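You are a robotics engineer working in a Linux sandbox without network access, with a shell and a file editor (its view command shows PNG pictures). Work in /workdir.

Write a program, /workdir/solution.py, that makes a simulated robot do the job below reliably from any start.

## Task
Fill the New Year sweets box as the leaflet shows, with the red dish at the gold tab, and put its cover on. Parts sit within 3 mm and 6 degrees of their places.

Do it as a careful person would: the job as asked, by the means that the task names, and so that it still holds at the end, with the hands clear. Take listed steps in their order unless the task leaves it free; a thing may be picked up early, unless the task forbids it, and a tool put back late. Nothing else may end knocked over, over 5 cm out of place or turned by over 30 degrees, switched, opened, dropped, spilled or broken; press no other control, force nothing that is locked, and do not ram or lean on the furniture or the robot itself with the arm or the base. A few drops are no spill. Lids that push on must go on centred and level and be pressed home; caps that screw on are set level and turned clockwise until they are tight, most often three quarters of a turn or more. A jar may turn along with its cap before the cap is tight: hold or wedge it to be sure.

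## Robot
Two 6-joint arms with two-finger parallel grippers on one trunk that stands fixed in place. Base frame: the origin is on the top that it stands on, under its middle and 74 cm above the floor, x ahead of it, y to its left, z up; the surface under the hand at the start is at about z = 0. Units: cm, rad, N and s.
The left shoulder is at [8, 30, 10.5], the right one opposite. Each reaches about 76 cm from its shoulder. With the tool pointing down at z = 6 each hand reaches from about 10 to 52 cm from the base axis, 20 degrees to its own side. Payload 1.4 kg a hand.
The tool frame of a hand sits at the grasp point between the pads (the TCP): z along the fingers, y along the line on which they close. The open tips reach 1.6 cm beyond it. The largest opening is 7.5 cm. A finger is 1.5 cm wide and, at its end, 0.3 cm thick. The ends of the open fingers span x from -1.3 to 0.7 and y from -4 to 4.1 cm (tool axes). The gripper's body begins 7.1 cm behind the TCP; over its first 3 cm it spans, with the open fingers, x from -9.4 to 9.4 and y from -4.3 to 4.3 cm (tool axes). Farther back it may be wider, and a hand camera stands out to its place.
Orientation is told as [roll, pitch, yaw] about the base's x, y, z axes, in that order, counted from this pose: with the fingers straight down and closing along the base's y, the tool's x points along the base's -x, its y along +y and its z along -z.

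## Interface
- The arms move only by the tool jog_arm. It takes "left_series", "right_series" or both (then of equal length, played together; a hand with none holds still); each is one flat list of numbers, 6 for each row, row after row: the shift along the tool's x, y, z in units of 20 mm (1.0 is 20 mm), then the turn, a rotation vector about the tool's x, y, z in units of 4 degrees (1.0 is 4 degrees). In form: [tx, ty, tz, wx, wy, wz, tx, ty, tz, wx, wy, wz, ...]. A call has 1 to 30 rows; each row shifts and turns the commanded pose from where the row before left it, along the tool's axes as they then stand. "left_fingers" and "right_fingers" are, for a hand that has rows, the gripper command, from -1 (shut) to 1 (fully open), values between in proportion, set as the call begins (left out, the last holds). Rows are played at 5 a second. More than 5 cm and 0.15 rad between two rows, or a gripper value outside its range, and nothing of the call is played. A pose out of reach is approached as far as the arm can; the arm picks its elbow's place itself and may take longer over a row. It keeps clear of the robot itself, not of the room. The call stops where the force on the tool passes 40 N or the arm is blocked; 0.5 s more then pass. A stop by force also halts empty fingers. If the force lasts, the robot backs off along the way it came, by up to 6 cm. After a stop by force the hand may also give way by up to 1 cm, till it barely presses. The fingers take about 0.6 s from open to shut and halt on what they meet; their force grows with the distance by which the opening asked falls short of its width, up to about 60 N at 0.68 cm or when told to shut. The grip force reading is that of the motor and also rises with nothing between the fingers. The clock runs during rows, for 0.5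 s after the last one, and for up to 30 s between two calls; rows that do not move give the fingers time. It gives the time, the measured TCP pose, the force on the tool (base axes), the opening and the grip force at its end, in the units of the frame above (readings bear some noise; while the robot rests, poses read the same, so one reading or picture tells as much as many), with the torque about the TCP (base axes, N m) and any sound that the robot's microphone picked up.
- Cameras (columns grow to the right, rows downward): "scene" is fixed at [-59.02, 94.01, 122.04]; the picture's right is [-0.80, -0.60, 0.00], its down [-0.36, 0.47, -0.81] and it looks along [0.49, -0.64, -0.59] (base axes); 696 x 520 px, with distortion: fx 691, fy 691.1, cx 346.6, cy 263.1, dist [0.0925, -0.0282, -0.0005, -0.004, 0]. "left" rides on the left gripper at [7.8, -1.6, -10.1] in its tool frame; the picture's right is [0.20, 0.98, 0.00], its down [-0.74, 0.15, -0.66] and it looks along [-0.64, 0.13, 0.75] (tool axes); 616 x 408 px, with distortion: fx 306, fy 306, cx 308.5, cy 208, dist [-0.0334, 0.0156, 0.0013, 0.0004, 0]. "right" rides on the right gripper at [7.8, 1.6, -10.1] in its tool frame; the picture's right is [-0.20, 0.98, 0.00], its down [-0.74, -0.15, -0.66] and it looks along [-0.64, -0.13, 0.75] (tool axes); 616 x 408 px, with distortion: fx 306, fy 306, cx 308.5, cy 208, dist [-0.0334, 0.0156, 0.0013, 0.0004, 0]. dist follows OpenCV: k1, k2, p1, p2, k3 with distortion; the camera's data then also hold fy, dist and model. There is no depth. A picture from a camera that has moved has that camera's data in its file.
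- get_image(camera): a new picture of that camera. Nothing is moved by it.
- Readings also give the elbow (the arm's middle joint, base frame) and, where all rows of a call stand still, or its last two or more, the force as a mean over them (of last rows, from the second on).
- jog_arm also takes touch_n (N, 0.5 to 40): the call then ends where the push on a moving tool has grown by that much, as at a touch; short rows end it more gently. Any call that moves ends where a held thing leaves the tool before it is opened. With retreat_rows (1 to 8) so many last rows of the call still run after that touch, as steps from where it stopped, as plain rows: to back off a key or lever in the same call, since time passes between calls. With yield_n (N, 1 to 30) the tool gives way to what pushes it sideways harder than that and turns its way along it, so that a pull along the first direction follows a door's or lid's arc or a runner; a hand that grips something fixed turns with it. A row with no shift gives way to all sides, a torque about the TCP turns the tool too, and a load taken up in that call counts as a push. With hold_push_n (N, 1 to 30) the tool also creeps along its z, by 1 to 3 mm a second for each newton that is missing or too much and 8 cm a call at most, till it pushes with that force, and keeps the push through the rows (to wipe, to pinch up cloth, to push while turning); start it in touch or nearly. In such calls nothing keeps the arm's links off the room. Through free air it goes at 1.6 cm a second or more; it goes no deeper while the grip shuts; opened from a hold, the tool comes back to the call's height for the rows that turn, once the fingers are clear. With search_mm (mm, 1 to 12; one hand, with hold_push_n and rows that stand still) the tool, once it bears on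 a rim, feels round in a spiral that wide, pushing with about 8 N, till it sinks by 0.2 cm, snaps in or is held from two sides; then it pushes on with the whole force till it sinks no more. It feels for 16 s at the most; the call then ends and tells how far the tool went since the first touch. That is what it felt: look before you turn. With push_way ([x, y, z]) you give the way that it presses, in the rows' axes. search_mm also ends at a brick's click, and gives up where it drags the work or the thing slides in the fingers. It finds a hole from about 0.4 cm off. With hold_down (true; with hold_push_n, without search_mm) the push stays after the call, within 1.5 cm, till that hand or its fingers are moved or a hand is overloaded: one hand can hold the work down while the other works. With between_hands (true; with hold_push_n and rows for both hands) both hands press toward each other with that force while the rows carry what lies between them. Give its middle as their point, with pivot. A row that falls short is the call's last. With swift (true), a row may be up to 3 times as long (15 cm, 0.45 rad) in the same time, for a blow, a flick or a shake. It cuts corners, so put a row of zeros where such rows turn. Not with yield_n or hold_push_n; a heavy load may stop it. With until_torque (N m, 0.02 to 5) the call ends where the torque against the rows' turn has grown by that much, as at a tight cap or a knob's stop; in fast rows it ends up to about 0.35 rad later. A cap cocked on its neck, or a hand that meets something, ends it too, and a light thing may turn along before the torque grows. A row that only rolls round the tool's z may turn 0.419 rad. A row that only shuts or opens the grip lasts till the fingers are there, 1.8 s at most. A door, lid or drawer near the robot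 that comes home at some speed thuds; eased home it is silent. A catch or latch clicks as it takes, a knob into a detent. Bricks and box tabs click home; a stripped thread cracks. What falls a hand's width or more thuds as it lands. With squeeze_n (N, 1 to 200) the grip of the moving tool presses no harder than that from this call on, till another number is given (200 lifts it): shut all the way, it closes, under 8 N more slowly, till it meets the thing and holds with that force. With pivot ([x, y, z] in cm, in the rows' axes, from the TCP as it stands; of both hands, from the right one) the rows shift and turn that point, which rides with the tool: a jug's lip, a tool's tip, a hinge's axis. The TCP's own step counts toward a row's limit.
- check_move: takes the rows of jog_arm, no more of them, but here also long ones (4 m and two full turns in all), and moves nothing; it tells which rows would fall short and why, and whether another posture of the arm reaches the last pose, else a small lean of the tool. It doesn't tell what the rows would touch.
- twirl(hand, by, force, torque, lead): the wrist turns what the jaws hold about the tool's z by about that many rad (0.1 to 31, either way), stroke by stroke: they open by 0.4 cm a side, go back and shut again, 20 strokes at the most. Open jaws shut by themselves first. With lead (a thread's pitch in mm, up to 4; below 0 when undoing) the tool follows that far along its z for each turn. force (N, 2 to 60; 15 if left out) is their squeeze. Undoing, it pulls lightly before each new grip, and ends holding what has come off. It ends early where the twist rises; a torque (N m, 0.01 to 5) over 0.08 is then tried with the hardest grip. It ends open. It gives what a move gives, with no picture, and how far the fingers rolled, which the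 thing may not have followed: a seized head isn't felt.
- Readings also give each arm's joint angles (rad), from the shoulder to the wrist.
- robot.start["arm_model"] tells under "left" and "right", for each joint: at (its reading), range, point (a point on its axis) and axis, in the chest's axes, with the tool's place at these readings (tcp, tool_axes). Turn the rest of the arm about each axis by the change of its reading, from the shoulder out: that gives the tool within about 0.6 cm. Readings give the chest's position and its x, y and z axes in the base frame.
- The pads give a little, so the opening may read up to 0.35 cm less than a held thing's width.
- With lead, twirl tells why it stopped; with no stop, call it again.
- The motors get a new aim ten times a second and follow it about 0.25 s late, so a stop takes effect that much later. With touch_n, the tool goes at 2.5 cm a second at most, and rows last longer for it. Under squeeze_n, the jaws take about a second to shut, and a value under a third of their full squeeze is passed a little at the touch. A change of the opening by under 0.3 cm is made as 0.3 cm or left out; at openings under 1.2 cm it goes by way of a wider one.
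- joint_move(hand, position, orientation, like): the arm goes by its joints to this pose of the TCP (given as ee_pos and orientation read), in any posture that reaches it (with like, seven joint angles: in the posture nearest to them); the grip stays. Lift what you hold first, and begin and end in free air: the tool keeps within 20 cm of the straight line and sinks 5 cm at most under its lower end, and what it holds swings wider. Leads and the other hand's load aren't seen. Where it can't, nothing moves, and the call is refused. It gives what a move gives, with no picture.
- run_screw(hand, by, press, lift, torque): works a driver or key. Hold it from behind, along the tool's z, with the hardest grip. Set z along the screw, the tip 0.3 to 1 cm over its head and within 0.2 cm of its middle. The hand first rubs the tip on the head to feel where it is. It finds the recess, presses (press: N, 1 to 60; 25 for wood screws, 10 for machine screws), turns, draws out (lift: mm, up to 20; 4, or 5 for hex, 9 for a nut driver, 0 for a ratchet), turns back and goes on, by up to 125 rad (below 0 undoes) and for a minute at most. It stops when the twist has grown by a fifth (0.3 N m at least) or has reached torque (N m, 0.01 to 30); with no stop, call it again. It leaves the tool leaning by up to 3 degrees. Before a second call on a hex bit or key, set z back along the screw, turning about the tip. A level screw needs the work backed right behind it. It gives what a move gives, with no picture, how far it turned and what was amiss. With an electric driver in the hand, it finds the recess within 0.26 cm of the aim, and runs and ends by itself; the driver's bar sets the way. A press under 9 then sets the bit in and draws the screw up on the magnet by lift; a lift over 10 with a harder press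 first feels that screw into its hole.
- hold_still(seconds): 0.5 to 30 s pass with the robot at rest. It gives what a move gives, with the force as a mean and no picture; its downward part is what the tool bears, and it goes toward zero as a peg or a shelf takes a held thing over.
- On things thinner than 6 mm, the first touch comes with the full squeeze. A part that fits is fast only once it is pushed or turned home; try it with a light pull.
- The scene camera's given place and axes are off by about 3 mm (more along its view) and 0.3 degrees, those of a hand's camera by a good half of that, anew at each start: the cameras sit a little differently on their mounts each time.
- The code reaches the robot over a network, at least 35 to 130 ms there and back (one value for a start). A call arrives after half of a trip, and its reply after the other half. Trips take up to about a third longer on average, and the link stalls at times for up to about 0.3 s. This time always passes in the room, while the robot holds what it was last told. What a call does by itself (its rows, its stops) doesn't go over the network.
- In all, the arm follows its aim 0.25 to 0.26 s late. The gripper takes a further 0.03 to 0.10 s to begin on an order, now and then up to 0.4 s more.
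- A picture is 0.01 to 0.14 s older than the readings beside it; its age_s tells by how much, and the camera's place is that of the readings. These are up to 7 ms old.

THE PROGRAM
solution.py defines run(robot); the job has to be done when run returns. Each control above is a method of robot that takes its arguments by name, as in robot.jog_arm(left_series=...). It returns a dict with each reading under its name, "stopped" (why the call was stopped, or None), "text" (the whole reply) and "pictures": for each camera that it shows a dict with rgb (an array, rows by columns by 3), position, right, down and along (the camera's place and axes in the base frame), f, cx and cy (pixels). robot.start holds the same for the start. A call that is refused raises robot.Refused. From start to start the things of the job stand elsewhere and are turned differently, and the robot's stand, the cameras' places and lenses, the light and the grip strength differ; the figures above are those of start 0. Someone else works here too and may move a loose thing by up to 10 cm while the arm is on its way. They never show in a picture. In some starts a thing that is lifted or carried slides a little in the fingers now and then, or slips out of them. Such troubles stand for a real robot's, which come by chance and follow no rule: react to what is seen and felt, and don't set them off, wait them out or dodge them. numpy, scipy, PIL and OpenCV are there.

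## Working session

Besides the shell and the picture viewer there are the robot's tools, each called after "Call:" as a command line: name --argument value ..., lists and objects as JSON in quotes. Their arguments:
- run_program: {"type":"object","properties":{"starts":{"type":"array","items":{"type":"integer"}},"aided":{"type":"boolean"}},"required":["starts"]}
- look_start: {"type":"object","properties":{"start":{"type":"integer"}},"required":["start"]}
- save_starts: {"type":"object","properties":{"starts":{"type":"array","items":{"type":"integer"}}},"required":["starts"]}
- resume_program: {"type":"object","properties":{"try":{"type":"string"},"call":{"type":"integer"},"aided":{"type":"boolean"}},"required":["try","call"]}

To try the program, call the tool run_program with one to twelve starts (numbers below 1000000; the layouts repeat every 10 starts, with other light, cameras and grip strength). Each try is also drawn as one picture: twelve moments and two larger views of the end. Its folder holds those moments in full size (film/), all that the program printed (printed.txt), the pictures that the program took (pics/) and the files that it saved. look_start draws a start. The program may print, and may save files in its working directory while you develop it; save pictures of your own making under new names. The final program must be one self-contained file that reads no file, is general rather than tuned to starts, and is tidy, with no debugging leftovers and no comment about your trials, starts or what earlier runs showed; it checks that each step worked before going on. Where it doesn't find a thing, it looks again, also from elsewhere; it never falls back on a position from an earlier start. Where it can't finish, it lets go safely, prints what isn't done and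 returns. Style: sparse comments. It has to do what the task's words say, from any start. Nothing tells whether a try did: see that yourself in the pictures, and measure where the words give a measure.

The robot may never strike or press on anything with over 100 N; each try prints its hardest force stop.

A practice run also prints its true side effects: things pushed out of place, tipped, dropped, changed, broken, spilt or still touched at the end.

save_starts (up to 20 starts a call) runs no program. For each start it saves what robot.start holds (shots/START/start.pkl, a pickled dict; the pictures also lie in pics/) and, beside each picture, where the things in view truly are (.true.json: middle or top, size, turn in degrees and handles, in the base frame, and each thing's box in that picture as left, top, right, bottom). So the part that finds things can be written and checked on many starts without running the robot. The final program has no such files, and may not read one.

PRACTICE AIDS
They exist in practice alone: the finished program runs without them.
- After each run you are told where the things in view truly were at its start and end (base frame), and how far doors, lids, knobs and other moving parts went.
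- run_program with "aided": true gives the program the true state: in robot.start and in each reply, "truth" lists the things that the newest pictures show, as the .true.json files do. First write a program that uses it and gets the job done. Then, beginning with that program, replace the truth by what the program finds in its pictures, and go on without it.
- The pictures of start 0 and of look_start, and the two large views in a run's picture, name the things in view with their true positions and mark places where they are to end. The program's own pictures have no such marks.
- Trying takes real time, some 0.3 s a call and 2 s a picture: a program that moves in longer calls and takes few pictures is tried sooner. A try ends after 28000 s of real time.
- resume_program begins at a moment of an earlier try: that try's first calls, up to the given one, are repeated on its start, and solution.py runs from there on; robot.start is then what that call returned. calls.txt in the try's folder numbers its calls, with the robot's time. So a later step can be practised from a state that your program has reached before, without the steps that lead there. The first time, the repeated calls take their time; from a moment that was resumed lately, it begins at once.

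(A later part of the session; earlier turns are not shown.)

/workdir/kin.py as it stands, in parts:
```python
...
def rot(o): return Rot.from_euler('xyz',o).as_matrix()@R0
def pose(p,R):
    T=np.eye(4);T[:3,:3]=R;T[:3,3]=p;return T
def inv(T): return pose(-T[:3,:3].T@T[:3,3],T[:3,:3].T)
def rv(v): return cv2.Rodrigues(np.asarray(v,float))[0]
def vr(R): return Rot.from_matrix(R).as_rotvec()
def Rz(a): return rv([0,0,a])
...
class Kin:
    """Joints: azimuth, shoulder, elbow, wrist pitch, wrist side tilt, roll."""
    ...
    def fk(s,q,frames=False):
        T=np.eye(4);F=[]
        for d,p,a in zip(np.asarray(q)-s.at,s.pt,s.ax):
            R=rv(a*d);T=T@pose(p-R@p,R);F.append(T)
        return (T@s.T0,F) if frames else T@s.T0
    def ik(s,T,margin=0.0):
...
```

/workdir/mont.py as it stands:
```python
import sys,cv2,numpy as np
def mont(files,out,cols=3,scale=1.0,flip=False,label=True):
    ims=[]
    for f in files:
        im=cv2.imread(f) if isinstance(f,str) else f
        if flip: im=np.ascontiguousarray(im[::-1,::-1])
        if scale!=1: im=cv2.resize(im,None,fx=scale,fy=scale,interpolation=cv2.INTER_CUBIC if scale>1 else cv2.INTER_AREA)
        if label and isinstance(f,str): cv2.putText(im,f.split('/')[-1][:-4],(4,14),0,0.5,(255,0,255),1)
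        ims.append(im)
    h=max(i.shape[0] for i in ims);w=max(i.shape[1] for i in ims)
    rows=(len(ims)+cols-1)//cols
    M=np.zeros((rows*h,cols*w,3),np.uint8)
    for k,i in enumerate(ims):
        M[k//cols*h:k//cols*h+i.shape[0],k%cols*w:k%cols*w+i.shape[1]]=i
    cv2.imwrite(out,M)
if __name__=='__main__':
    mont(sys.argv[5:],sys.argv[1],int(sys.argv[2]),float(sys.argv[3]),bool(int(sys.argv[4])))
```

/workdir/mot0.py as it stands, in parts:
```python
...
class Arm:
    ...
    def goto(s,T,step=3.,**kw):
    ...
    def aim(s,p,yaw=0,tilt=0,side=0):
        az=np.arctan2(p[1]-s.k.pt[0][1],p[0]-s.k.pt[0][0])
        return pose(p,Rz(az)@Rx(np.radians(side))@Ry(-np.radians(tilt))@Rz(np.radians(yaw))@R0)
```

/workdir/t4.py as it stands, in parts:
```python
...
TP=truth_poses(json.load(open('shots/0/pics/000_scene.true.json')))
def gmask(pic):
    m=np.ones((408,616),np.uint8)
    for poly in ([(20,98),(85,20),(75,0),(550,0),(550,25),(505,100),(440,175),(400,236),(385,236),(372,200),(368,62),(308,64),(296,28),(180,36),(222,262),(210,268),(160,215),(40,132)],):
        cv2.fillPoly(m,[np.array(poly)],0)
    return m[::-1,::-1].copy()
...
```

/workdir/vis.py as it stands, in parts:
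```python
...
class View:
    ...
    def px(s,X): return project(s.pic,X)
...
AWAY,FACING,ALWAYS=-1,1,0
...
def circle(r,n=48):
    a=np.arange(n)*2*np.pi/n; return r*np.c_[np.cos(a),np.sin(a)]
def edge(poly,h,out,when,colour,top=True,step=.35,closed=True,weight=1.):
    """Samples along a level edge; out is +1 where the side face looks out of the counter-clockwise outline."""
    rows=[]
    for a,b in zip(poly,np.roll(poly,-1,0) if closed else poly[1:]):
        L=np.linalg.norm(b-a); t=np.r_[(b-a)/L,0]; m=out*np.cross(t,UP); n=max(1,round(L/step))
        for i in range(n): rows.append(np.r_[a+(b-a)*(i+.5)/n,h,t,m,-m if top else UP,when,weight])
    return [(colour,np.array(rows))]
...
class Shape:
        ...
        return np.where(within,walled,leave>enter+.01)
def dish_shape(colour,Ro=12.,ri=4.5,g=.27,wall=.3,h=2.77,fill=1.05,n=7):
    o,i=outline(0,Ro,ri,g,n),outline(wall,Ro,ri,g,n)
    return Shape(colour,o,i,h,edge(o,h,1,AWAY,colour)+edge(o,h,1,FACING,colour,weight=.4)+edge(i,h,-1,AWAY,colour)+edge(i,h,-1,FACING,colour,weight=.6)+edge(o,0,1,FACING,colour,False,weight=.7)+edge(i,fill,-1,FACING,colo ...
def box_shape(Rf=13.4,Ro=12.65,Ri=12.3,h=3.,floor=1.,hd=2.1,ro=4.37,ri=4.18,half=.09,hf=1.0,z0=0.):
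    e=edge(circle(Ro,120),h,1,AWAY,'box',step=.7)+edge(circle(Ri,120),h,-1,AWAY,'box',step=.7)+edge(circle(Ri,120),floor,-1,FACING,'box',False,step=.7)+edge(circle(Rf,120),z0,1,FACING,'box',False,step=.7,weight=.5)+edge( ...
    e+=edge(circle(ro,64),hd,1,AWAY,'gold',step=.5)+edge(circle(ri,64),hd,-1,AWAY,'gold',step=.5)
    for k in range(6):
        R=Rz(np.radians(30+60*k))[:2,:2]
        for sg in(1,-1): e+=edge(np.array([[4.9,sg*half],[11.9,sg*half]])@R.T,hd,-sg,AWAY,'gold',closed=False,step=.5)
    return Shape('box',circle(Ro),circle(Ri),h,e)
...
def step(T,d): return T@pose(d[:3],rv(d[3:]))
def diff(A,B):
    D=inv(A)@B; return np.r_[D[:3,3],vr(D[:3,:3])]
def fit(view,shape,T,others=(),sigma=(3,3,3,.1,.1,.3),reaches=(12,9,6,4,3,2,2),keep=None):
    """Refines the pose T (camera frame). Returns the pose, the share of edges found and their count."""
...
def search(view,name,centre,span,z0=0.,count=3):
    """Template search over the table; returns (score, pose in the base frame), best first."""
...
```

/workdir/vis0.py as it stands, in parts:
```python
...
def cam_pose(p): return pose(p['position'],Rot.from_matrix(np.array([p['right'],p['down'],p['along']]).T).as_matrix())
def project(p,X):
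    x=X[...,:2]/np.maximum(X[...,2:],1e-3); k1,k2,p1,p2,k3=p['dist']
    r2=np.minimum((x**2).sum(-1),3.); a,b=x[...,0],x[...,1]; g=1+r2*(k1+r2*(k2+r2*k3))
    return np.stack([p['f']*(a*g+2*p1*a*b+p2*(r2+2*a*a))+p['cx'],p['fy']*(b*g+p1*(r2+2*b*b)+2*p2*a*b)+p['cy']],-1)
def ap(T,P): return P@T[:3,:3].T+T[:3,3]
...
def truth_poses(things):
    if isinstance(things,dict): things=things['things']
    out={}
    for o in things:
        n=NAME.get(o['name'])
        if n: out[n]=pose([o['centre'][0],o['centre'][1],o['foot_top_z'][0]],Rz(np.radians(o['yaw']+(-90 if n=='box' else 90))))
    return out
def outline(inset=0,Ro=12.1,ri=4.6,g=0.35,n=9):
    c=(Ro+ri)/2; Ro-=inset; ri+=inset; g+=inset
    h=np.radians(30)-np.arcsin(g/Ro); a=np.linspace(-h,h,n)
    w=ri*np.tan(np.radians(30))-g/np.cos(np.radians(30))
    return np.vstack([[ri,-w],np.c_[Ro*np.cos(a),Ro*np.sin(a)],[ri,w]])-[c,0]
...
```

```bash
cd /workdir
python3 - <<'E'
s=open('vis0.py').read()
s=s.replace("    return out\ndef outline(inset=0,Ro=12.1,ri=4.6,g=0.35,n=9)","        if n=='box': out[n]=out[n]@pose([-.9,0,0],np.eye(3))\n    return out\ndef outline(inset=0,Ro=12.,ri=4.5,g=0.27,n=7)")
open('vis0.py','w').write(s)
s=open('vis.py').read()
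s=s.replace("h=2.77,fill=1.05,n=7)","h=3.2,fill=1.5,n=7,foot=.43)").replace("edge(o,0,1,FACING,colour,False,weight=.7)","edge(o,foot,1,FACING,colour,False,weight=.7)").replace("FACING,colour,False,weight=.01","FACING,colour,False,weight=.3")
s=s.replace("Rf=13.4,Ro=12.65,Ri=12.3,h=3.,floor=1.,hd=2.1,ro=4.37,ri=4.18,half=.09,hf=1.0,z0=0.","Rf=13.4,Ro=12.6,Ri=12.205,h=3.,floor=.965,hd=2.155,ro=4.338,ri=4.157,half=.092,hf=1.17,z0=1.06")
s=s.replace("z0,1,FACING,'box',False,step=.7,weight=.5)","z0,1,FACING,'box',False,step=.7,weight=.15)")
s+='''
def round_shape(R=4.,wall=.3,h=3.2,foot=.43,fill=1.5,rk=.7,hk=5.):
    c='purple';o,i=circle(R,72),circle(R-wall,72)
    return Shape(c,circle(R,24),circle(R-wall,24),h,edge(o,h,1,AWAY,c)+edge(o,h,1,FACING,c,weight=.3)+edge(i,h,-1,AWAY,c)+edge(i,h,-1,FACING,c,weight=.4)+edge(o,foot,1,FACING,c,False,weight=.7)+edge(circle(rk,24),hk,1,AWAY,'gold'))
SH={n:dish_shape(n) for n in('red','green','blue','yellow','white','pink')};SH['box']=box_shape();SH['purple']=round_shape()
def locate(view,name,centre,span,keep=None,sigma=(3,3,3,.1,.1,.3)):
    best=(None,0,0)
    for sc,Tw in search(view,name,centre,span,count=5):
        if sc<.35: break
        T=inv(view.C)@Tw; px=view.pic['f']/np.linalg.norm(T[:3,3]);k={}
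        T,q,n=fit(view,SH[name],T,sigma=sigma,reaches=np.maximum(px*np.array([1.2,.9,.65,.45,.3,.2,.13,.1]),2),keep=k)
        if q*n>best[1]*best[2]:
            best=(T,q,n)
            if keep is not None: keep.update(k)
    return best
'''
open('vis.py','w').write(s)
E
cat > t6.py <<'E'
from t4 import *
from scipy.optimize import least_squares
st=pickle.load(open('shots/0/start.pkl','rb'));K=Kin(st,'right')
LB=[e for r in('004','005') for e in pickle.load(open(f'runs/{r}_start0/log.pkl','rb')) if e['kind']=='pic' and e['side']=='right' and e['opening']>7]
OB=[]
for i,e in enumerate(LB):
    v=View(e['pic'],free=gmask(e['pic']))
    for n in SH:
        X=ap(inv(v.C),TP[n][:3,3])
        if X[2]<5 or np.linalg.norm(X)>42 or np.abs(X[:2]).max()>1.2*X[2]: continue
        k={}
        if n=='box':
            c=search(v,'box',TP['box'][:2,3],6)
            T,q,cnt=fit(v,SH[n],inv(v.C)@c[0][1]@pose([0,0,0],TP['box'][:3,:3]@Rz(-.05)),reaches=(25,18,12,9,6,4,3,2),keep=k)
        else: T,q,cnt=locate(v,n,TP[n][:2,3],5,keep=k)
        if q>.62 and cnt>50: OB.append((i,n,K.ik(e['T']),inv(e['T'])@v.C,T,k['H'],q,cnt))
print(len(OB))
pickle.dump(OB,open('/tmp/ob.pkl','wb'))
E
python3 t6.py
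cat > t7.py <<'E'
from t4 import *
from scipy.optimize import least_squares
st=pickle.load(open('shots/0/start.pkl','rb'));K=Kin(st,'right')
OB=[o for o in pickle.load(open('/tmp/ob.pkl','rb')) if o[2] is not None and o[1]!='purple']
M=OB[0][3]
def lever(q):
    T,F=K.fk(q,True);g=ap(T,np.array([-3,0,-10.]));out=[]
    for j in(1,2,3,4,5):
        out.append(np.cross(g-ap(F[j],K.pt[j]),[0,0,-1.])@(F[j][:3,:3]@K.ax[j]))
    return np.r_[0,out]/30
LV=[lever(o[2]) for o in OB]
for mode in(0,1,2):
    def res(x,show=False):
        out=[]
        for o,lv in zip(OB,LV):
            C=step(pose(x[18:21],rv(x[21:24]))@K.fk(o[2]+x[:6]+x[12:18]*lv)@M,x[6:12])
            d=diff(o[4],inv(C)@TP[o[1]])
            S=np.linalg.inv(o[5])*4+np.diag(np.square([.07,.07,.07,.004,.004,.008]))
            out.append(np.linalg.solve(np.linalg.cholesky(S),d))
            if show: print(o[0],o[1],round(o[6],2),o[7],d[:3],np.degrees(d[3:]),np.degrees(np.sqrt(np.diag(S)[3:5])))
        return np.concatenate(out+[x/np.r_[[.1]*6,[.2]*3,[.003]*3,[1e-5 if mode<1 else .05]*6,[1e-5 if mode<2 else .3]*3,[1e-5 if mode<2 else .02]*3]])
    s=least_squares(res,np.zeros(24),loss='soft_l1',x_scale='jac');x=s.x
    print(mode,s.cost,np.degrees(x[:6]),x[6:9],np.degrees(x[9:12]),np.degrees(x[12:18]),x[18:21],np.degrees(x[21:]))
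    if mode==1: res(x,True)
E
python3 t7.py
```

```text
58
0 858.8680318540963 [ 1.47  2.34 -2.72  3.97 -0.08 -1.61] [-0.07 -0.    0.6 ] [ 0.01 -0.04 -0.02] [-0. -0.  0.  0. -0.  0.] [ 0. -0. -0.] [-0.  0.  0.]
1 737.7042283455883 [ 1.39  5.87 -5.45  4.57 -0.15 -1.71] [-0.06 -0.3   0.62] [-0.71 -0.08 -0.06] [ 0.   -2.87  2.2  -0.17 -3.71  0.76] [ 0. -0.  0.] [0. 0. 0.]
0 pink 0.81 112 [ 0.48 -0.58 -0.4 ] [ 0.87 -0.37 -0.54] [0.73 0.63]
0 box 0.93 289 [-0.41  0.84 -0.18] [-0.58  0.09 -0.21] [0.32 0.28]
1 pink 0.68 86 [ 1.16 -0.78 -0.91] [-0.94 -1.51 -0.78] [0.63 0.64]
1 box 0.93 209 [-0.47  0.61 -0.32] [-0.9   0.54  0.15] [0.33 0.27]
2 box 0.8 221 [-0.51  1.24 -0.12] [-0.2  -0.05 -0.14] [0.31 0.29]
3 box 0.84 220 [-0.41  0.59 -0.03] [-0.72  0.29  0.11] [0.31 0.3 ]
4 box 0.82 236 [-0.56  1.18 -0.07] [-0.75 -0.19 -0.05] [0.28 0.27]
5 box 0.76 231 [-0.34  0.73 -0.13] [-0.13  0.12  0.25] [0.26 0.28]
6 box 0.93 231 [-0.37  1.15  0.04] [-0.27 -0.84 -0.16] [0.26 0.27]
7 box 0.96 185 [-0.43  1.22  0.18] [-0.07 -1.4   0.08] [0.27 0.33]
8 box 0.86 261 [-0.59  0.78 -0.47] [-0.38  0.6   0.41] [0.27 0.26]
9 box 0.95 181 [-0.05  1.24  0.07] [ 0.12 -0.02 -0.08] [0.5  0.47]
10 green 0.71 115 [ 0.44 -0.44  0.29] [-1.05  0.9   0.24] [0.74 0.8 ]
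10 pink 0.91 52 [ 0.33 -0.84 -0.13] [-0.57  0.54 -0.72] [2.75 2.68]
10 box 0.94 133 [0.16 0.83 0.25] [ 0.02 -0.99  0.23] [0.76 0.6 ]
11 green 0.75 99 [ 0.75 -0.33  0.1 ] [-1.84 -0.69 -0.48] [0.7  0.79]
12 box 0.77 236 [-0.11  1.05 -0.  ] [ 0.02 -0.52 -0.16] [0.32 0.3 ]
13 blue 0.7 70 [0.38 0.32 0.3 ] [-1.26  0.78 -0.5 ] [1.81 1.03]
13 box 0.89 200 [-0.07  0.74  0.02] [-0.41 -0.35  0.48] [0.4  0.34]
14 box 0.81 249 [-0.08  1.05  0.06] [-0.12 -0.55 -0.11] [0.38 0.34]
15 green 0.66 78 [ 1.1   0.89 -0.29] [-0.64 -1.33 -0.45] [0.62 0.67]
16 green 0.69 105 [0.29 0.04 0.06] [-0.74 -0.46  0.29] [0.83 1.09]
16 yellow 0.76 124 [ 0.13 -0.01  0.28] [0.21 0.86 0.83] [0.9  0.66]
17 box 0.63 94 [-0.02  0.67  0.64] [-0.69  2.31 -1.33] [0.67 0.66]
18 green 0.65 80 [ 0.08 -0.11 -0.04] [-1.57 -1.47  0.29] [1.47 1.6 ]
18 pink 0.64 53 [0.07 0.14 0.18] [ 0.67  1.4  -0.46] [2.17 1.7 ]
19 green 0.75 102 [-1.04 -0.19  0.41] [-0.49  0.12 -0.28] [0.65 0.93]
19 yellow 0.68 96 [1.42 0.22 0.38] [-0.35  0.56 -0.44] [0.92 0.94]
19 pink 0.89 85 [-0.06  1.17  0.22] [ 1.08 -0.06 -0.19] [1.15 1.64]
20 blue 0.98 65 [ 0.03  0.16 -0.36] [ 0.62 -0.    0.08] [0.93 1.19]
20 pink 0.75 88 [ 0.23 -0.06 -0.28] [ 0.19 -1.16 -0.67] [0.88 0.82]
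20 box 0.95 244 [-0.23  0.24 -0.24] [-0.17  0.42  0.06] [0.28 0.33]
27 red 0.64 74 [-0.02  0.49 -0.11] [ 0.8   0.35 -0.3 ] [0.53 0.76]
27 green 0.7 101 [-0.38 -0.11  0.16] [-0.13  0.47 -0.  ] [0.58 0.65]
27 pink 0.89 99 [0.06 0.46 0.16] [ 1.16 -0.49 -0.41] [0.84 0.82]
28 red 0.85 58 [ 0.36 -0.83 -0.78] [ 0.19  0.29 -0.06] [1.1  1.04]
28 green 0.73 100 [-0.12 -0.18  0.12] [-0.58  1.1  -0.25] [0.5  0.59]
28 pink 0.81 95 [0.04 0.23 0.23] [ 1.37 -0.23 -0.49] [0.62 0.88]
29 pink 0.84 115 [0.02 0.12 0.11] [ 0.07  0.08 -0.96] [0.58 0.79]
29 box 0.77 113 [-0.2  -0.13  0.27] [-0.82 -0.06  0.91] [0.33 0.27]
30 pink 0.63 90 [0.09 0.56 0.24] [ 0.73  0.07 -0.57] [0.7  0.96]
31 green 0.65 91 [-0.03 -0.1   0.13] [-0.2   0.79  0.06] [0.78 0.75]
31 blue 0.96 68 [-0.24  0.28  0.15] [ 0.38  1.21 -0.1 ] [1.13 1.24]
31 pink 0.88 122 [0.13 0.15 0.13] [-0.1  -0.16 -0.85] [0.75 1.03]
31 box 0.87 166 [-0.31 -0.05  0.27] [-0.49 -0.03  0.18] [0.32 0.29]
32 red 0.66 96 [-0.15  0.7  -0.14] [ 0.08 -0.48 -0.16] [0.41 0.49]
32 pink 0.67 79 [ 0.22  0.39 -0.29] [ 0.11 -0.92  0.12] [0.54 0.51]
33 red 0.79 95 [0.12 1.   0.04] [ 1.67  1.46 -0.57] [0.57 0.96]
34 red 0.88 113 [-0.07  0.82 -0.15] [ 1.03  0.48 -0.79] [0.56 0.84]
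35 red 0.77 81 [0.28 1.26 0.09] [ 2.29  0.41 -0.41] [0.81 0.53]
36 red 0.96 64 [0.64 2.01 0.48] [ 1.34 -0.66 -0.5 ] [1.24 1.23]
36 white 0.94 104 [-0.05  2.37  0.13] [ 1.99 -0.59  0.15] [0.61 0.8 ]
37 blue 0.9 103 [-0.88  0.48  0.05] [ 0.34  0.1  -0.17] [0.71 1.03]
37 pink 0.77 63 [0.18 0.91 0.07] [ 1.22 -0.48 -0.52] [0.82 0.76]
2 122.2509373627008 [-3.12  0.18 -0.33  4.96 -0.61 -2.94] [-0.05 -0.07  0.29] [-0.38 -0.02 -0.01] [ 0.   -0.15 -0.06  1.06  0.85  0.87] [ 0.31 -0.34 -0.73] [-0.15 -0.34  3.14]
```

```bash
cd /workdir; cat > t8.py <<'E'
from t4 import *
from scipy.optimize import least_squares
st=pickle.load(open('shots/0/start.pkl','rb'));K=Kin(st,'right')
OB=[o for o in pickle.load(open('/tmp/ob.pkl','rb')) if o[2] is not None and o[1]!='purple']
M=OB[0][3]
for i in sorted(set(o[0] for o in OB)):
    os_=[o for o in OB if o[0]==i];Tr=K.fk(os_[0][2])
    def res(x):
        C=pose(Tr[:3,3]+x[:3],rv(x[3:])@Tr[:3,:3])@M
        return np.concatenate([np.linalg.solve(np.linalg.cholesky(np.linalg.inv(o[5])*4+np.diag(np.square([.05,.05,.05,.002,.002,.008]))),diff(o[4],inv(C)@TP[o[1]])) for o in os_])
    s=least_squares(res,np.zeros(6));x=s.x;sd=np.sqrt(np.diag(np.linalg.inv(s.jac.T@s.jac)))
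    if sd[:3].max()<.25: print(i,'q',os_[0][2],'tcp',Tr[:3,3].round(),'dp',x[:3],'dr',np.degrees(x[3:]),'radial',Rz(-os_[0][2][0])@x[:3],np.degrees(Rz(-os_[0][2][0])@x[3:]))
E
python3 t8.py
```

```text
0 q [ 0.35 -0.21  1.95  1.39  1.57  0.01] tcp [ 22. -24.  14.] dp [ 0.37 -0.67 -0.23] dr [-0.88  3.83  2.81] radial [ 0.11 -0.76 -0.23] [0.48 3.9  2.81]
1 q [ 0.33 -0.39  2.27  1.26  1.57  0.  ] tcp [ 18. -26.   9.] dp [ 0.3  -0.59 -0.24] dr [-0.89  3.86  3.05] radial [ 0.09 -0.66 -0.24] [0.4  3.94 3.05]
2 q [ 0.55 -0.08  1.85  1.37  1.57 -1.39] tcp [ 29. -21.  14.] dp [ 0.26 -0.49 -0.5 ] dr [-1.49  4.04  2.94] radial [-0.03 -0.56 -0.5 ] [0.83 4.23 2.94]
3 q [ 0.2  -0.08  1.85  1.38  1.57  1.39] tcp [ 29. -21.  14.] dp [-0.27 -0.53 -0.35] dr [-0.58  4.28  3.25] radial [-0.37 -0.46 -0.35] [0.28 4.3  3.25]
4 q [0.42 0.02 1.93 1.18 1.57 1.42] tcp [ 29. -15.   9.] dp [-0.05 -1.13 -0.4 ] dr [-1.43  4.15  3.09] radial [-0.5  -1.01 -0.4 ] [0.37 4.38 3.09]
5 q [ 0.28 -0.12  2.07  1.19  1.57 -1.37] tcp [ 29. -28.   9.] dp [ 0.28  0.05 -0.49] dr [-0.49  4.25  3.33] radial [ 0.29 -0.03 -0.49] [0.7  4.22 3.33]
6 q [ 0.35  0.12  1.88  1.15  1.57 -0.01] tcp [ 30. -21.   8.] dp [ 0.47 -0.76 -0.2 ] dr [-1.    4.1   2.96] radial [ 0.18 -0.88 -0.2 ] [0.48 4.2  2.96]
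7 q [ 0.35  0.35  1.63  1.15  1.57 -0.01] tcp [ 36. -19.   7.] dp [ 0.46 -0.66 -0.26] dr [-1.02  4.1   3.19] radial [ 0.21 -0.78 -0.26] [0.43 4.21 3.19]
8 q [ 0.37 -0.58  2.35  1.01  1.58  0.  ] tcp [ 22. -24.  10.] dp [ 0.3  -0.76 -0.8 ] dr [-2.09  3.82  3.41] radial [ 0.   -0.82 -0.8 ] [-0.54  4.32  3.41]
9 q [ 0.39 -0.05  1.38  1.51  1.57 -0.01] tcp [ 30. -20.  24.] dp [ 0.08 -0.75 -0.54] dr [-2.09  3.34  2.94] radial [-0.21 -0.72 -0.54] [-0.66  3.88  2.94]
10 q [0.21 0.19 1.34 1.42 1.59 0.03] tcp [ 37. -24.  19.] dp [ 0.02 -0.24 -0.4 ] dr [-1.16  4.1   3.11] radial [-0.03 -0.24 -0.4 ] [-0.29  4.25  3.11]
12 q [ 0.26  0.08  1.54  1.34  1.6  -1.56] tcp [ 39. -26.  18.] dp [ 0.11 -0.   -0.85] dr [-0.72  4.45  3.02] radial [ 0.11 -0.03 -0.85] [0.43 4.48 3.02]
13 q [0.16 0.05 1.57 1.33 1.59 1.11] tcp [ 36. -21.  18.] dp [-0.33 -0.42 -0.69] dr [-1.06  4.29  3.47] radial [-0.4  -0.36 -0.69] [-0.35  4.41  3.47]
14 q [ 0.26  0.07  1.34  1.5   1.6  -1.56] tcp [ 39. -26.  23.] dp [ 0.18 -0.05 -0.88] dr [-0.68  4.48  3.08] radial [ 0.16 -0.1  -0.88] [0.5  4.5  3.08]
16 q [-0.28  0.52  0.85  1.46  1.5   0.02] tcp [ 46. -40.  20.] dp [ 0.03  0.82 -0.59] dr [-0.19  2.85  3.17] radial [-0.19  0.8  -0.59] [-0.96  2.69  3.17]
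18 q [-0.4   0.42  1.04  1.45  1.47  1.47] tcp [ 47. -41.  20.] dp [-0.1   1.6  -1.18] dr [-1.22  4.56  2.82] radial [-0.72  1.43 -1.18] [-2.9   3.72  2.82]
19 q [-0.89  0.14  1.53  1.32  1.38 -0.02] tcp [ 27. -51.  16.] dp [ 0.56  1.59 -0.3 ] dr [2.65 1.89 2.6 ] radial [-0.88  1.44 -0.3 ] [0.21 3.25 2.6 ]
20 q [-0.08 -0.39  2.01  1.29  1.54  0.06] tcp [ 24. -31.  16.] dp [ 0.08  0.05 -0.58] dr [0.07 4.07 2.86] radial [ 0.08  0.06 -0.58] [-0.25  4.06  2.86]
27 q [-0.44  0.28  1.68  1.19  1.57 -0.  ] tcp [ 33. -43.   8.] dp [ 0.34  0.75 -0.12] dr [2.07 2.79 2.98] radial [-0.01  0.83 -0.12] [0.66 3.41 2.98]
28 q [-0.44  0.4   1.59  1.15  1.57  0.  ] tcp [ 36. -44.   6.] dp [ 0.3   0.58 -0.09] dr [2.18 2.94 2.86] radial [ 0.03  0.65 -0.09] [0.72 3.58 2.86]
29 q [-0.4   0.18  1.86  1.11  1.57 -1.59] tcp [ 33. -46.   7.] dp [ 0.54  0.98 -0.52] dr [2.74 3.27 2.77] radial [ 0.11  1.11 -0.52] [1.26 4.07 2.77]
30 q [-0.49  0.16  1.88  1.11  1.57  1.08] tcp [ 33. -40.   7.] dp [ 0.08  0.99 -0.08] dr [2.22 3.48 2.57] radial [-0.39  0.91 -0.08] [0.34 4.11 2.57]
31 q [-0.4   0.15  1.7   1.3   1.57 -1.6 ] tcp [ 33. -46.  12.] dp [ 0.55  1.   -0.48] dr [2.69 3.3  2.65] radial [ 0.12  1.13 -0.48] [1.19 4.08 2.65]
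32 q [-0.46 -0.2   2.28  0.63  1.57 -0.01] tcp [ 30. -42.   6.] dp [ 0.47  0.77 -1.  ] dr [0.91 3.28 2.47] radial [ 0.08  0.9  -1.  ] [-0.63  3.34  2.47]
33 q [-0.95  0.67  1.15  1.32  1.58  0.  ] tcp [ 29. -62.   7.] dp [ 0.94  1.34 -0.04] dr [3.72 2.39 2.54] radial [-0.54  1.54 -0.04] [0.24 4.41 2.54]
34 q [-0.85  0.57  1.33  1.25  1.57 -1.63] tcp [ 30. -64.   7.] dp [ 1.03  1.64 -0.56] dr [3.74 1.58 2.29] radial [-0.56  1.85 -0.56] [1.27 3.86 2.29]
35 q [-1.06  0.58  1.28  1.27  1.57  1.46] tcp [ 30. -64.   7.] dp [ 0.81  1.98 -0.2 ] dr [4.91 1.74 2.74] radial [-1.33  1.67 -0.2 ] [0.89 5.13 2.74]
36 q [-1.5   0.3   1.67  1.19  1.57  0.01] tcp [  8. -60.   8.] dp [ 1.68  1.75 -0.17] dr [ 4.25 -0.54  2.61] radial [-1.63  1.8  -0.17] [0.85 4.2  2.61]
37 q [-0.72 -0.03  2.03  1.14  1.57  0.01] tcp [ 22. -44.   8.] dp [ 0.61  1.   -0.08] dr [3.21 2.75 2.66] radial [-0.2   1.15 -0.08] [0.6  4.19 2.66]
```

```bash
cd /workdir; sed -i 's|for mode in(0,1,2):|for mode in(0,1,2):|; s|\[1e-5 if mode<2 else .3\]\*3,\[1e-5 if mode<2 else .02\]\*3|[3]*3,[1e-5 if mode<2 else .02]*3|' t7.py; python3 t7.py | awk 'NR<3 || NR%2==0 || NR>59'
```

```text
0 124.95942243590464 [ 0.06 -0.41 -0.41  5.15 -0.56 -2.9 ] [-0.03  0.06  0.16] [-0.43 -0.04 -0.03] [-0. -0.  0.  0. -0.  0.] [ 1.94  0.03 -0.87] [-0. -0.  0.]
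1 123.95641213718558 [ 0.07 -0.2  -0.19  5.07 -0.55 -2.89] [-0.03 -0.02  0.23] [-0.45 -0.04 -0.03] [ 0.   -0.14 -0.23  0.78 -0.36  0.89] [ 1.93  0.04 -0.73] [-0. -0.  0.]
0 box 0.93 289 [-0.07  0.07 -0.  ] [ 0.09 -0.09 -0.03] [0.32 0.28]
1 box 0.93 209 [ 0.04 -0.02  0.01] [-0.1  -0.05  0.34] [0.33 0.27]
3 box 0.84 220 [-0.01  0.02  0.01] [-0.08  0.08  0.3 ] [0.31 0.3 ]
5 box 0.76 231 [ 0.05 -0.09 -0.04] [0.34 0.03 0.43] [0.26 0.28]
7 box 0.96 185 [-0.05  0.08 -0.12] [ 0.17 -0.31  0.26] [0.27 0.33]
9 box 0.95 181 [0.01 0.05 0.16] [ 0.27  0.2  -0.01] [0.5  0.47]
10 pink 0.91 52 [ 0.1   0.02 -0.18] [-0.56 -0.25 -0.62] [2.75 2.68]
11 green 0.75 99 [-0.24 -0.38  0.18] [-0.79 -0.79 -0.38] [0.7  0.79]
13 blue 0.7 70 [-0.31  0.2   0.34] [-1.03  0.41 -0.41] [1.81 1.03]
14 box 0.81 249 [-0.   -0.01  0.04] [-0.06 -0.16  0.  ] [0.38 0.34]
16 green 0.69 105 [0.03 0.3  0.15] [ 0.6  -0.92  0.36] [0.83 1.09]
17 box 0.63 94 [-0.15  0.2   0.34] [-0.4   3.3  -1.22] [0.67 0.66]
18 pink 0.64 53 [0.06 0.12 0.06] [ 0.34  0.58 -0.35] [2.17 1.7 ]
19 yellow 0.68 96 [0.46 0.54 0.42] [-0.32  0.99 -0.35] [0.92 0.94]
20 blue 0.98 65 [-0.1  -0.07  0.18] [-0.12 -0.18  0.16] [0.93 1.19]
20 box 0.95 244 [0.04 0.1  0.07] [ 0.03 -0.31  0.14] [0.28 0.33]
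27 green 0.7 101 [-0.08 -0.13  0.14] [ 0.37 -0.37  0.18] [0.58 0.65]
28 red 0.85 58 [ 0.43 -1.07 -0.72] [-0.61 -0.63  0.13] [1.1  1.04]
28 pink 0.81 95 [ 0.07 -0.01 -0.02] [ 0.64 -1.2  -0.31] [0.62 0.88]
29 box 0.77 113 [-0.03  0.04 -0.03] [-0.26  0.18  1.09] [0.33 0.27]
31 green 0.65 91 [ 0.15 -0.17  0.15] [0.03 0.27 0.24] [0.78 0.75]
31 pink 0.88 122 [ 0.1  -0.08  0.07] [-0.56 -0.51 -0.67] [0.75 1.03]
32 red 0.66 96 [-0.21  0.37  0.06] [ 0.05 -0.35 -0.11] [0.41 0.49]
33 red 0.79 95 [-0.   -0.   -0.03] [ 0.17  0.62 -0.39] [0.57 0.96]
35 red 0.77 81 [-0.03  0.15  0.01] [ 1.02  0.03 -0.24] [0.81 0.53]
36 white 0.94 104 [-0.01  0.15 -0.07] [ 0.96 -0.67  0.34] [0.61 0.8 ]
37 pink 0.77 63 [ 0.07 -0.06  0.01] [ 0.66 -0.28 -0.33] [0.82 0.76]
```

```bash
cd /workdir
cat > t9.py <<'E'
import cv2,numpy as np,pickle
from mont import mont
L=[e for e in pickle.load(open('runs/005_start0/log.pkl','rb')) if e['kind']=='pic']
out=[]
for e in (L[8],[e for e in L if e['tag']=='fing'][2]):
    im=e['pic']['rgb'][::-1,::-1,::-1][:280,:570]
    im=cv2.resize((255*(im/255.)**.55).astype(np.uint8),None,fx=3,fy=3,interpolation=cv2.INTER_CUBIC)
    for x in range(0,570,50): cv2.line(im,(x*3+1,0),(x*3+1,12),(0,0,255));cv2.putText(im,str(x),(x*3,25),0,.4,(0,0,255))
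    out.append(im)
mont(out,'/tmp/a.png',1)
E
python3 t9.py
```

```text
(no output)
```

View /tmp/a.png

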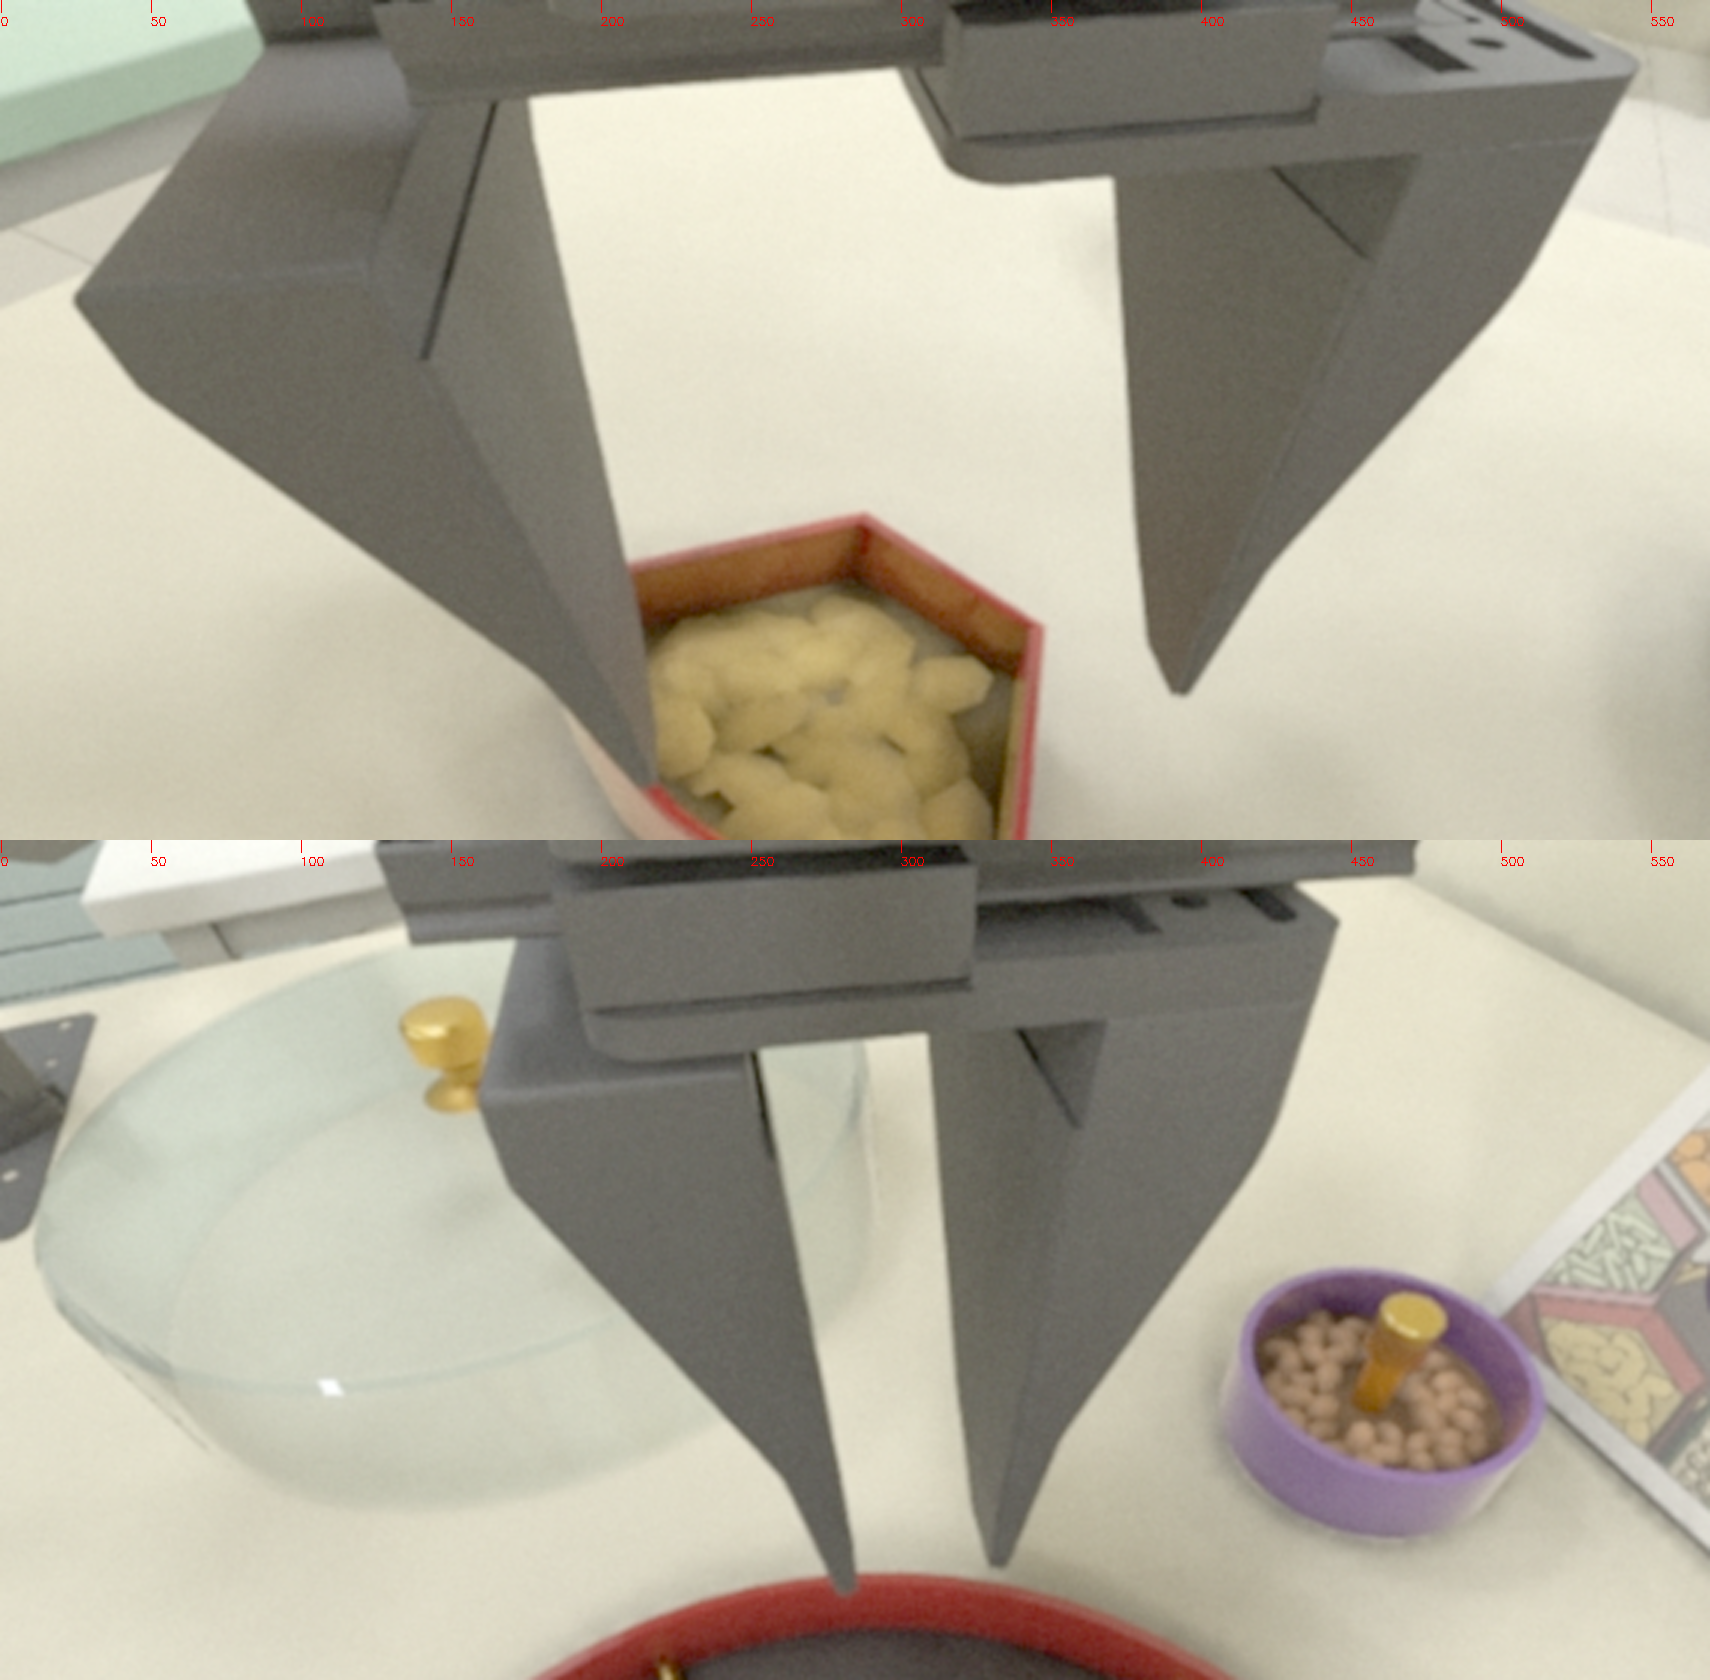

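```bash
cd /workdir; cat > t9.py <<'E'
from vis import *
from scipy.optimize import least_squares
np.set_printoptions(precision=2,suppress=True,linewidth=200)
L=[e for e in pickle.load(open('runs/005_start0/log.pkl','rb')) if e['kind']=='pic']
e=L[8];M=inv(e['T'])@cam_pose(e['pic']);print(M.round(4))
pts={'A1':(1,75,299,480,260),'A2':(1,139,388,511,348),'A3':(1,541,679,781,635),'Ato':(1,643,787,838,752),'Ati':(1,658,785,857,750),'Aslot':(1,424,358,773,322),
'B1':(-1,1638,66,1339,82),'B2':(-1,1512,302,1268,307),'B3':(-1,1268,572,1059,600),'Bto':(-1,1189,694,1006,726),'Bti':(-1,1173,694,990,726),'Btb':(-1,1149,645,972,665),'Bcar':(-1,958,138,597,174),'Bcar2':(-1,1000,185,640,222),'Bslot':(-1,1368,260,1081,290)}
for k,(sg,a,b,c,d) in pts.items():
    def res(x):
        return np.concatenate([project(e['pic'],ap(inv(M),x+[0,sg*o/2,0]))-(np.array([615,407])-((np.array(uv)+.5)/3-.5)) for o,uv in((7.51,(a,b)),(1.91,(c,d)))])
    s=least_squares(res,[0,0,-3.]);print(k,s.x,s.fun)
E
python3 t9.py
```

```text
[[ -0.2   -0.74  -0.64   7.77]
 [  0.98  -0.15  -0.13   1.62]
 [ -0.    -0.66   0.75 -10.03]
 [  0.     0.     0.     1.  ]]
A1 [ 0.81  2.61 -6.55] [-0.05 -0.54  0.06  0.57]
A2 [ 0.85  2.63 -5.8 ] [-0.07 -0.6   0.07  0.62]
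A3 [ 0.75  0.91 -1.46] [ 0.15  0.97 -0.16 -1.  ]
Ato [0.6  0.42 1.52] [ 0.03  0.15 -0.03 -0.16]
Ati [0.78 0.15 1.25] [ 0.01  0.03 -0.01 -0.03]
Aslot [ 0.87  0.5  -5.78] [-0.09 -0.8   0.1   0.83]
B1 [ 0.67 -2.36 -7.21] [ 0.11  1.34 -0.1  -1.28]
B2 [ 0.41 -2.57 -4.89] [ 0.46  3.94 -0.44 -3.77]
B3 [ 0.84 -0.61 -1.4 ] [ 0.16  0.97 -0.15 -0.93]
Bto [ 0.92 -0.09  1.1 ] [ 0.03  0.16 -0.03 -0.15]
Bti [0.85 0.13 1.13] [ 0.02  0.14 -0.02 -0.13]
Btb [-0.16  0.14  1.11] [ 0.28  1.65 -0.27 -1.61]
Bcar [ 0.49  3.57 -6.96] [-0.04 -0.52  0.05  0.49]
Bcar2 [ 0.84  3.3  -6.72] [-0.03 -0.3   0.03  0.29]
Bslot [ 0.86 -0.3  -5.72] [ 0.02  0.2  -0.02 -0.19]
```

```bash
cd /workdir; cat > fing.py <<'E'
from vis import *
from scipy.optimize import least_squares
np.set_printoptions(precision=3,suppress=True,linewidth=200)
# x front, thickness, z ; back edge x,z
def finger_shape(o,F,B):
    rows=[]
    for sg in(1,-1):
        for line,w in((np.array([[x,sg*(o/2+t),z] for x,t,z in F]),-sg),(np.array([[x,sg*o/2,z] for x,z in B]),sg)):
            for a,b in zip(line,line[1:]):
                for f in np.linspace(.12,.88,10): rows.append(np.r_[a+(b-a)*f,(b-a)/np.linalg.norm(b-a),0,0,0,0,w,0,0,1])
    return Shape('dark',circle(.01)+99,circle(.01)+99,0,[('dark',np.array(rows))])
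V=[]
for s in range(20):
    st=pickle.load(open(f'shots/{s}/start.pkl','rb'))
    for side in('right','left'):
        p=st['pictures'][side];M=inv(pose(st[side+'_ee_pos'],rot(st[side+'_orientation'])))@cam_pose(p)
        fr=np.ones((408,616));fr[-60:]=0
        V.append([View(p,free=fr),inv(M),inv(M),side])
Mr=np.mean([v[1] for v in V[::2]],0);Ml=np.mean([v[1] for v in V[1::2]],0)
print(inv(Mr),inv(Ml))
def back(u,v):
    e=V[0];f=lambda x:project(e[0].pic,ap(e[1],np.array([x[0],-3.755+.15,x[1]])))-(np.array([615,407])-((np.array([u,v])+.5)/3-.5))
    return least_squares(f,[-1,0.]).x
B=np.array([back(1173,694),back(1149,645),back(1130,440),back(1114,200)]);print(B)
F=np.array([[.75,.28,1.4],[.75,.76,-1.43],[.75,2.48,-5.6],[.75,2.48,-6.5]])
for it in range(5):
    sh=finger_shape(7.5,F,B);D=[]
    for v in V:
        k={};v[2],q,n=fit(v[0],sh,v[2],sigma=(.3,.3,.3,.002,.002,.002),reaches=(20,14,9,6,4,3) if it==0 else (4,3),keep=k);D.append((k,q))
    off=np.array([diff(v[1],v[2]) for v in V]);print('q',np.round(np.percentile([d[1] for d in D],[0,10,50]),2),'mean',off.mean(0),'sd',off.std(0))
    def res(x):
        f=F.copy();b=B.copy();f[:,1:]+=x[:8].reshape(4,2);b+=x[8:16].reshape(4,2);f[:,0]+=x[16]
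        r=finger_shape(7.5,f,b).rows[:,:3];out=[x[:17]/.05,[(f[0,2]-1.5)/.1,(f[0,0]-.72)/.05]]
        for i,(v,(k,q)) in enumerate(zip(V,D)):
            T=step(v[2],np.r_[x[17+3*i:20+3*i],0,0,0])
            out+=[((v[0].px(ap(T,r[k['idx']]))-k['q'])*k['n']).sum(1)*np.sqrt(k['gain'])*.5,diff(v[1],T)[:3]/.17]
        return np.concatenate(out)
    x=least_squares(res,np.zeros(17+3*len(V)),loss='soft_l1',max_nfev=6).x
    F[:,1:]+=x[:8].reshape(4,2);B+=x[8:16].reshape(4,2);F[:,0]+=x[16]
    for i,v in enumerate(V): v[2]=step(v[2],np.r_[x[17+3*i:20+3*i],0,0,0])
print(F,B);print(off[:12,:3],np.degrees(off[:12,3:]))
E
python3 fing.py
```

```text
[[ -0.203  -0.739  -0.642   7.764]
 [  0.979  -0.153  -0.133   1.609]
 [  0.     -0.656   0.755 -10.018]
 [  0.      0.      0.      1.   ]] [[  0.203  -0.739  -0.642   7.762]
 [  0.979   0.153   0.133  -1.618]
 [ -0.     -0.656   0.755 -10.094]
 [  0.      0.      0.      1.   ]]
[[ 0.914  1.068]
 [-0.047  1.1  ]
 [-2.077 -1.29 ]
 [-4.045 -4.01 ]]
q [0.45 0.58 0.64] mean [-0.216 -0.027  0.485  0.     0.    -0.   ] sd [0.112 0.109 0.131 0.001 0.    0.001]
q [0.61 0.68 0.71] mean [-0.091 -0.028  0.16   0.     0.    -0.   ] sd [0.113 0.109 0.134 0.001 0.001 0.001]
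q [0.61 0.69 0.74] mean [-0.052 -0.029  0.1   -0.    -0.    -0.   ] sd [0.113 0.109 0.134 0.002 0.001 0.001]
q [0.66 0.72 0.76] mean [-0.028 -0.029  0.056 -0.    -0.    -0.   ] sd [0.11  0.109 0.134 0.002 0.001 0.001]
q [0.71 0.76 0.83] mean [-0.007 -0.029  0.015  0.    -0.001 -0.   ] sd [0.108 0.107 0.136 0.003 0.001 0.002]
[[ 0.754  0.183  1.453]
 [ 0.754  0.655 -1.268]
 [ 0.754  2.378 -5.453]
 [ 0.754  2.366 -6.504]] [[ 0.919  1.464]
 [-0.483  1.616]
 [-2.309 -0.645]
 [-4.393 -3.883]]
[[ 0.231  0.126 -0.356]
 [ 0.093  0.122 -0.015]
 [ 0.125 -0.289 -0.127]
 [-0.074 -0.102 -0.269]
 [-0.025 -0.216  0.121]
 [-0.116 -0.216  0.05 ]
 [ 0.074 -0.008  0.137]
 [-0.093 -0.303 -0.036]
 [-0.06  -0.192 -0.062]
 [ 0.152 -0.013  0.104]
 [-0.145 -0.013  0.086]
 [ 0.007 -0.141 -0.12 ]] [[ 0.057 -0.09  -0.007]
 [-0.04  -0.086  0.024]
 [ 0.288 -0.155 -0.172]
 [-0.043 -0.111  0.022]
 [ 0.282  0.015 -0.185]
 [-0.05  -0.032  0.061]
 [-0.001  0.121 -0.065]
 [-0.034 -0.104  0.03 ]
 [ 0.187 -0.08  -0.09 ]
 [-0.188  0.094  0.071]
 [ 0.183 -0.082 -0.101]
 [-0.103 -0.038  0.062]]
```

```bash
cd /workdir
cat > e1.py <<'E'
def run(robot):
    R=Arm(robot,'right');k=R.k
    np.set_printoptions(linewidth=200,formatter={'float':lambda x:f'{x:6.1f}'})
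    R.goto(R.aim([28,-26,12]));R.goto(R.aim([28,-22,8],40))
    q0=k.ik(R.cmd);out=[]
    seq=list(range(0,45,5))+list(range(40,-45,-5))+list(range(-40,5,5))
    for a in seq:
        q=q0+a*1e-3*np.array([.5,1,-1,.7,.5,.7])
        R.rows([k.fk(q)]*2); out.append((q-q0,k.ik(R.T)-q0))
        print(a,(q-q0)*1e3,(k.ik(R.T)-q)*1e3,R.r['right_wrist_force'],R.r['clock'])
    def chk(T):
        d=inv(R.cmd)@T
        r=robot.check_move(right_series=[float(x) for x in np.r_[d[:3,3]/2,np.degrees(vr(d[:3,:3]))/4]])
        return r
    r=chk(R.aim([16,-28,4],0));print(r.keys(),r['text'])
    r=chk(R.aim([26,-28,4],0));print(r.keys(),r['text'])
    R.goto(R.aim([30,-30,8],0))
    for yaw in(0,40,80,115):
      R.goto(R.aim([30,-30,8],yaw*.9))
      for tilt in(0,20,40):
        for zz in(3.3,9):
            P=[R.aim([6+d,-30,zz],yaw*(.9 if yaw>100 else 1),tilt) for d in np.arange(30,4,-1.)]
            c=R.cmd;rows=[]
            for T in P:
                d=inv(c)@T;rows+=[float(x) for x in np.r_[d[:3,3]/2,np.degrees(vr(d[:3,:3]))/4]];c=T
            r=robot.check_move(right_series=rows);print('CHK',yaw,tilt,zz,r['text'][:260].replace('\n',' '))
E
cat kin.py mot0.py e1.py > solution.py
```

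```text
(no output)
```

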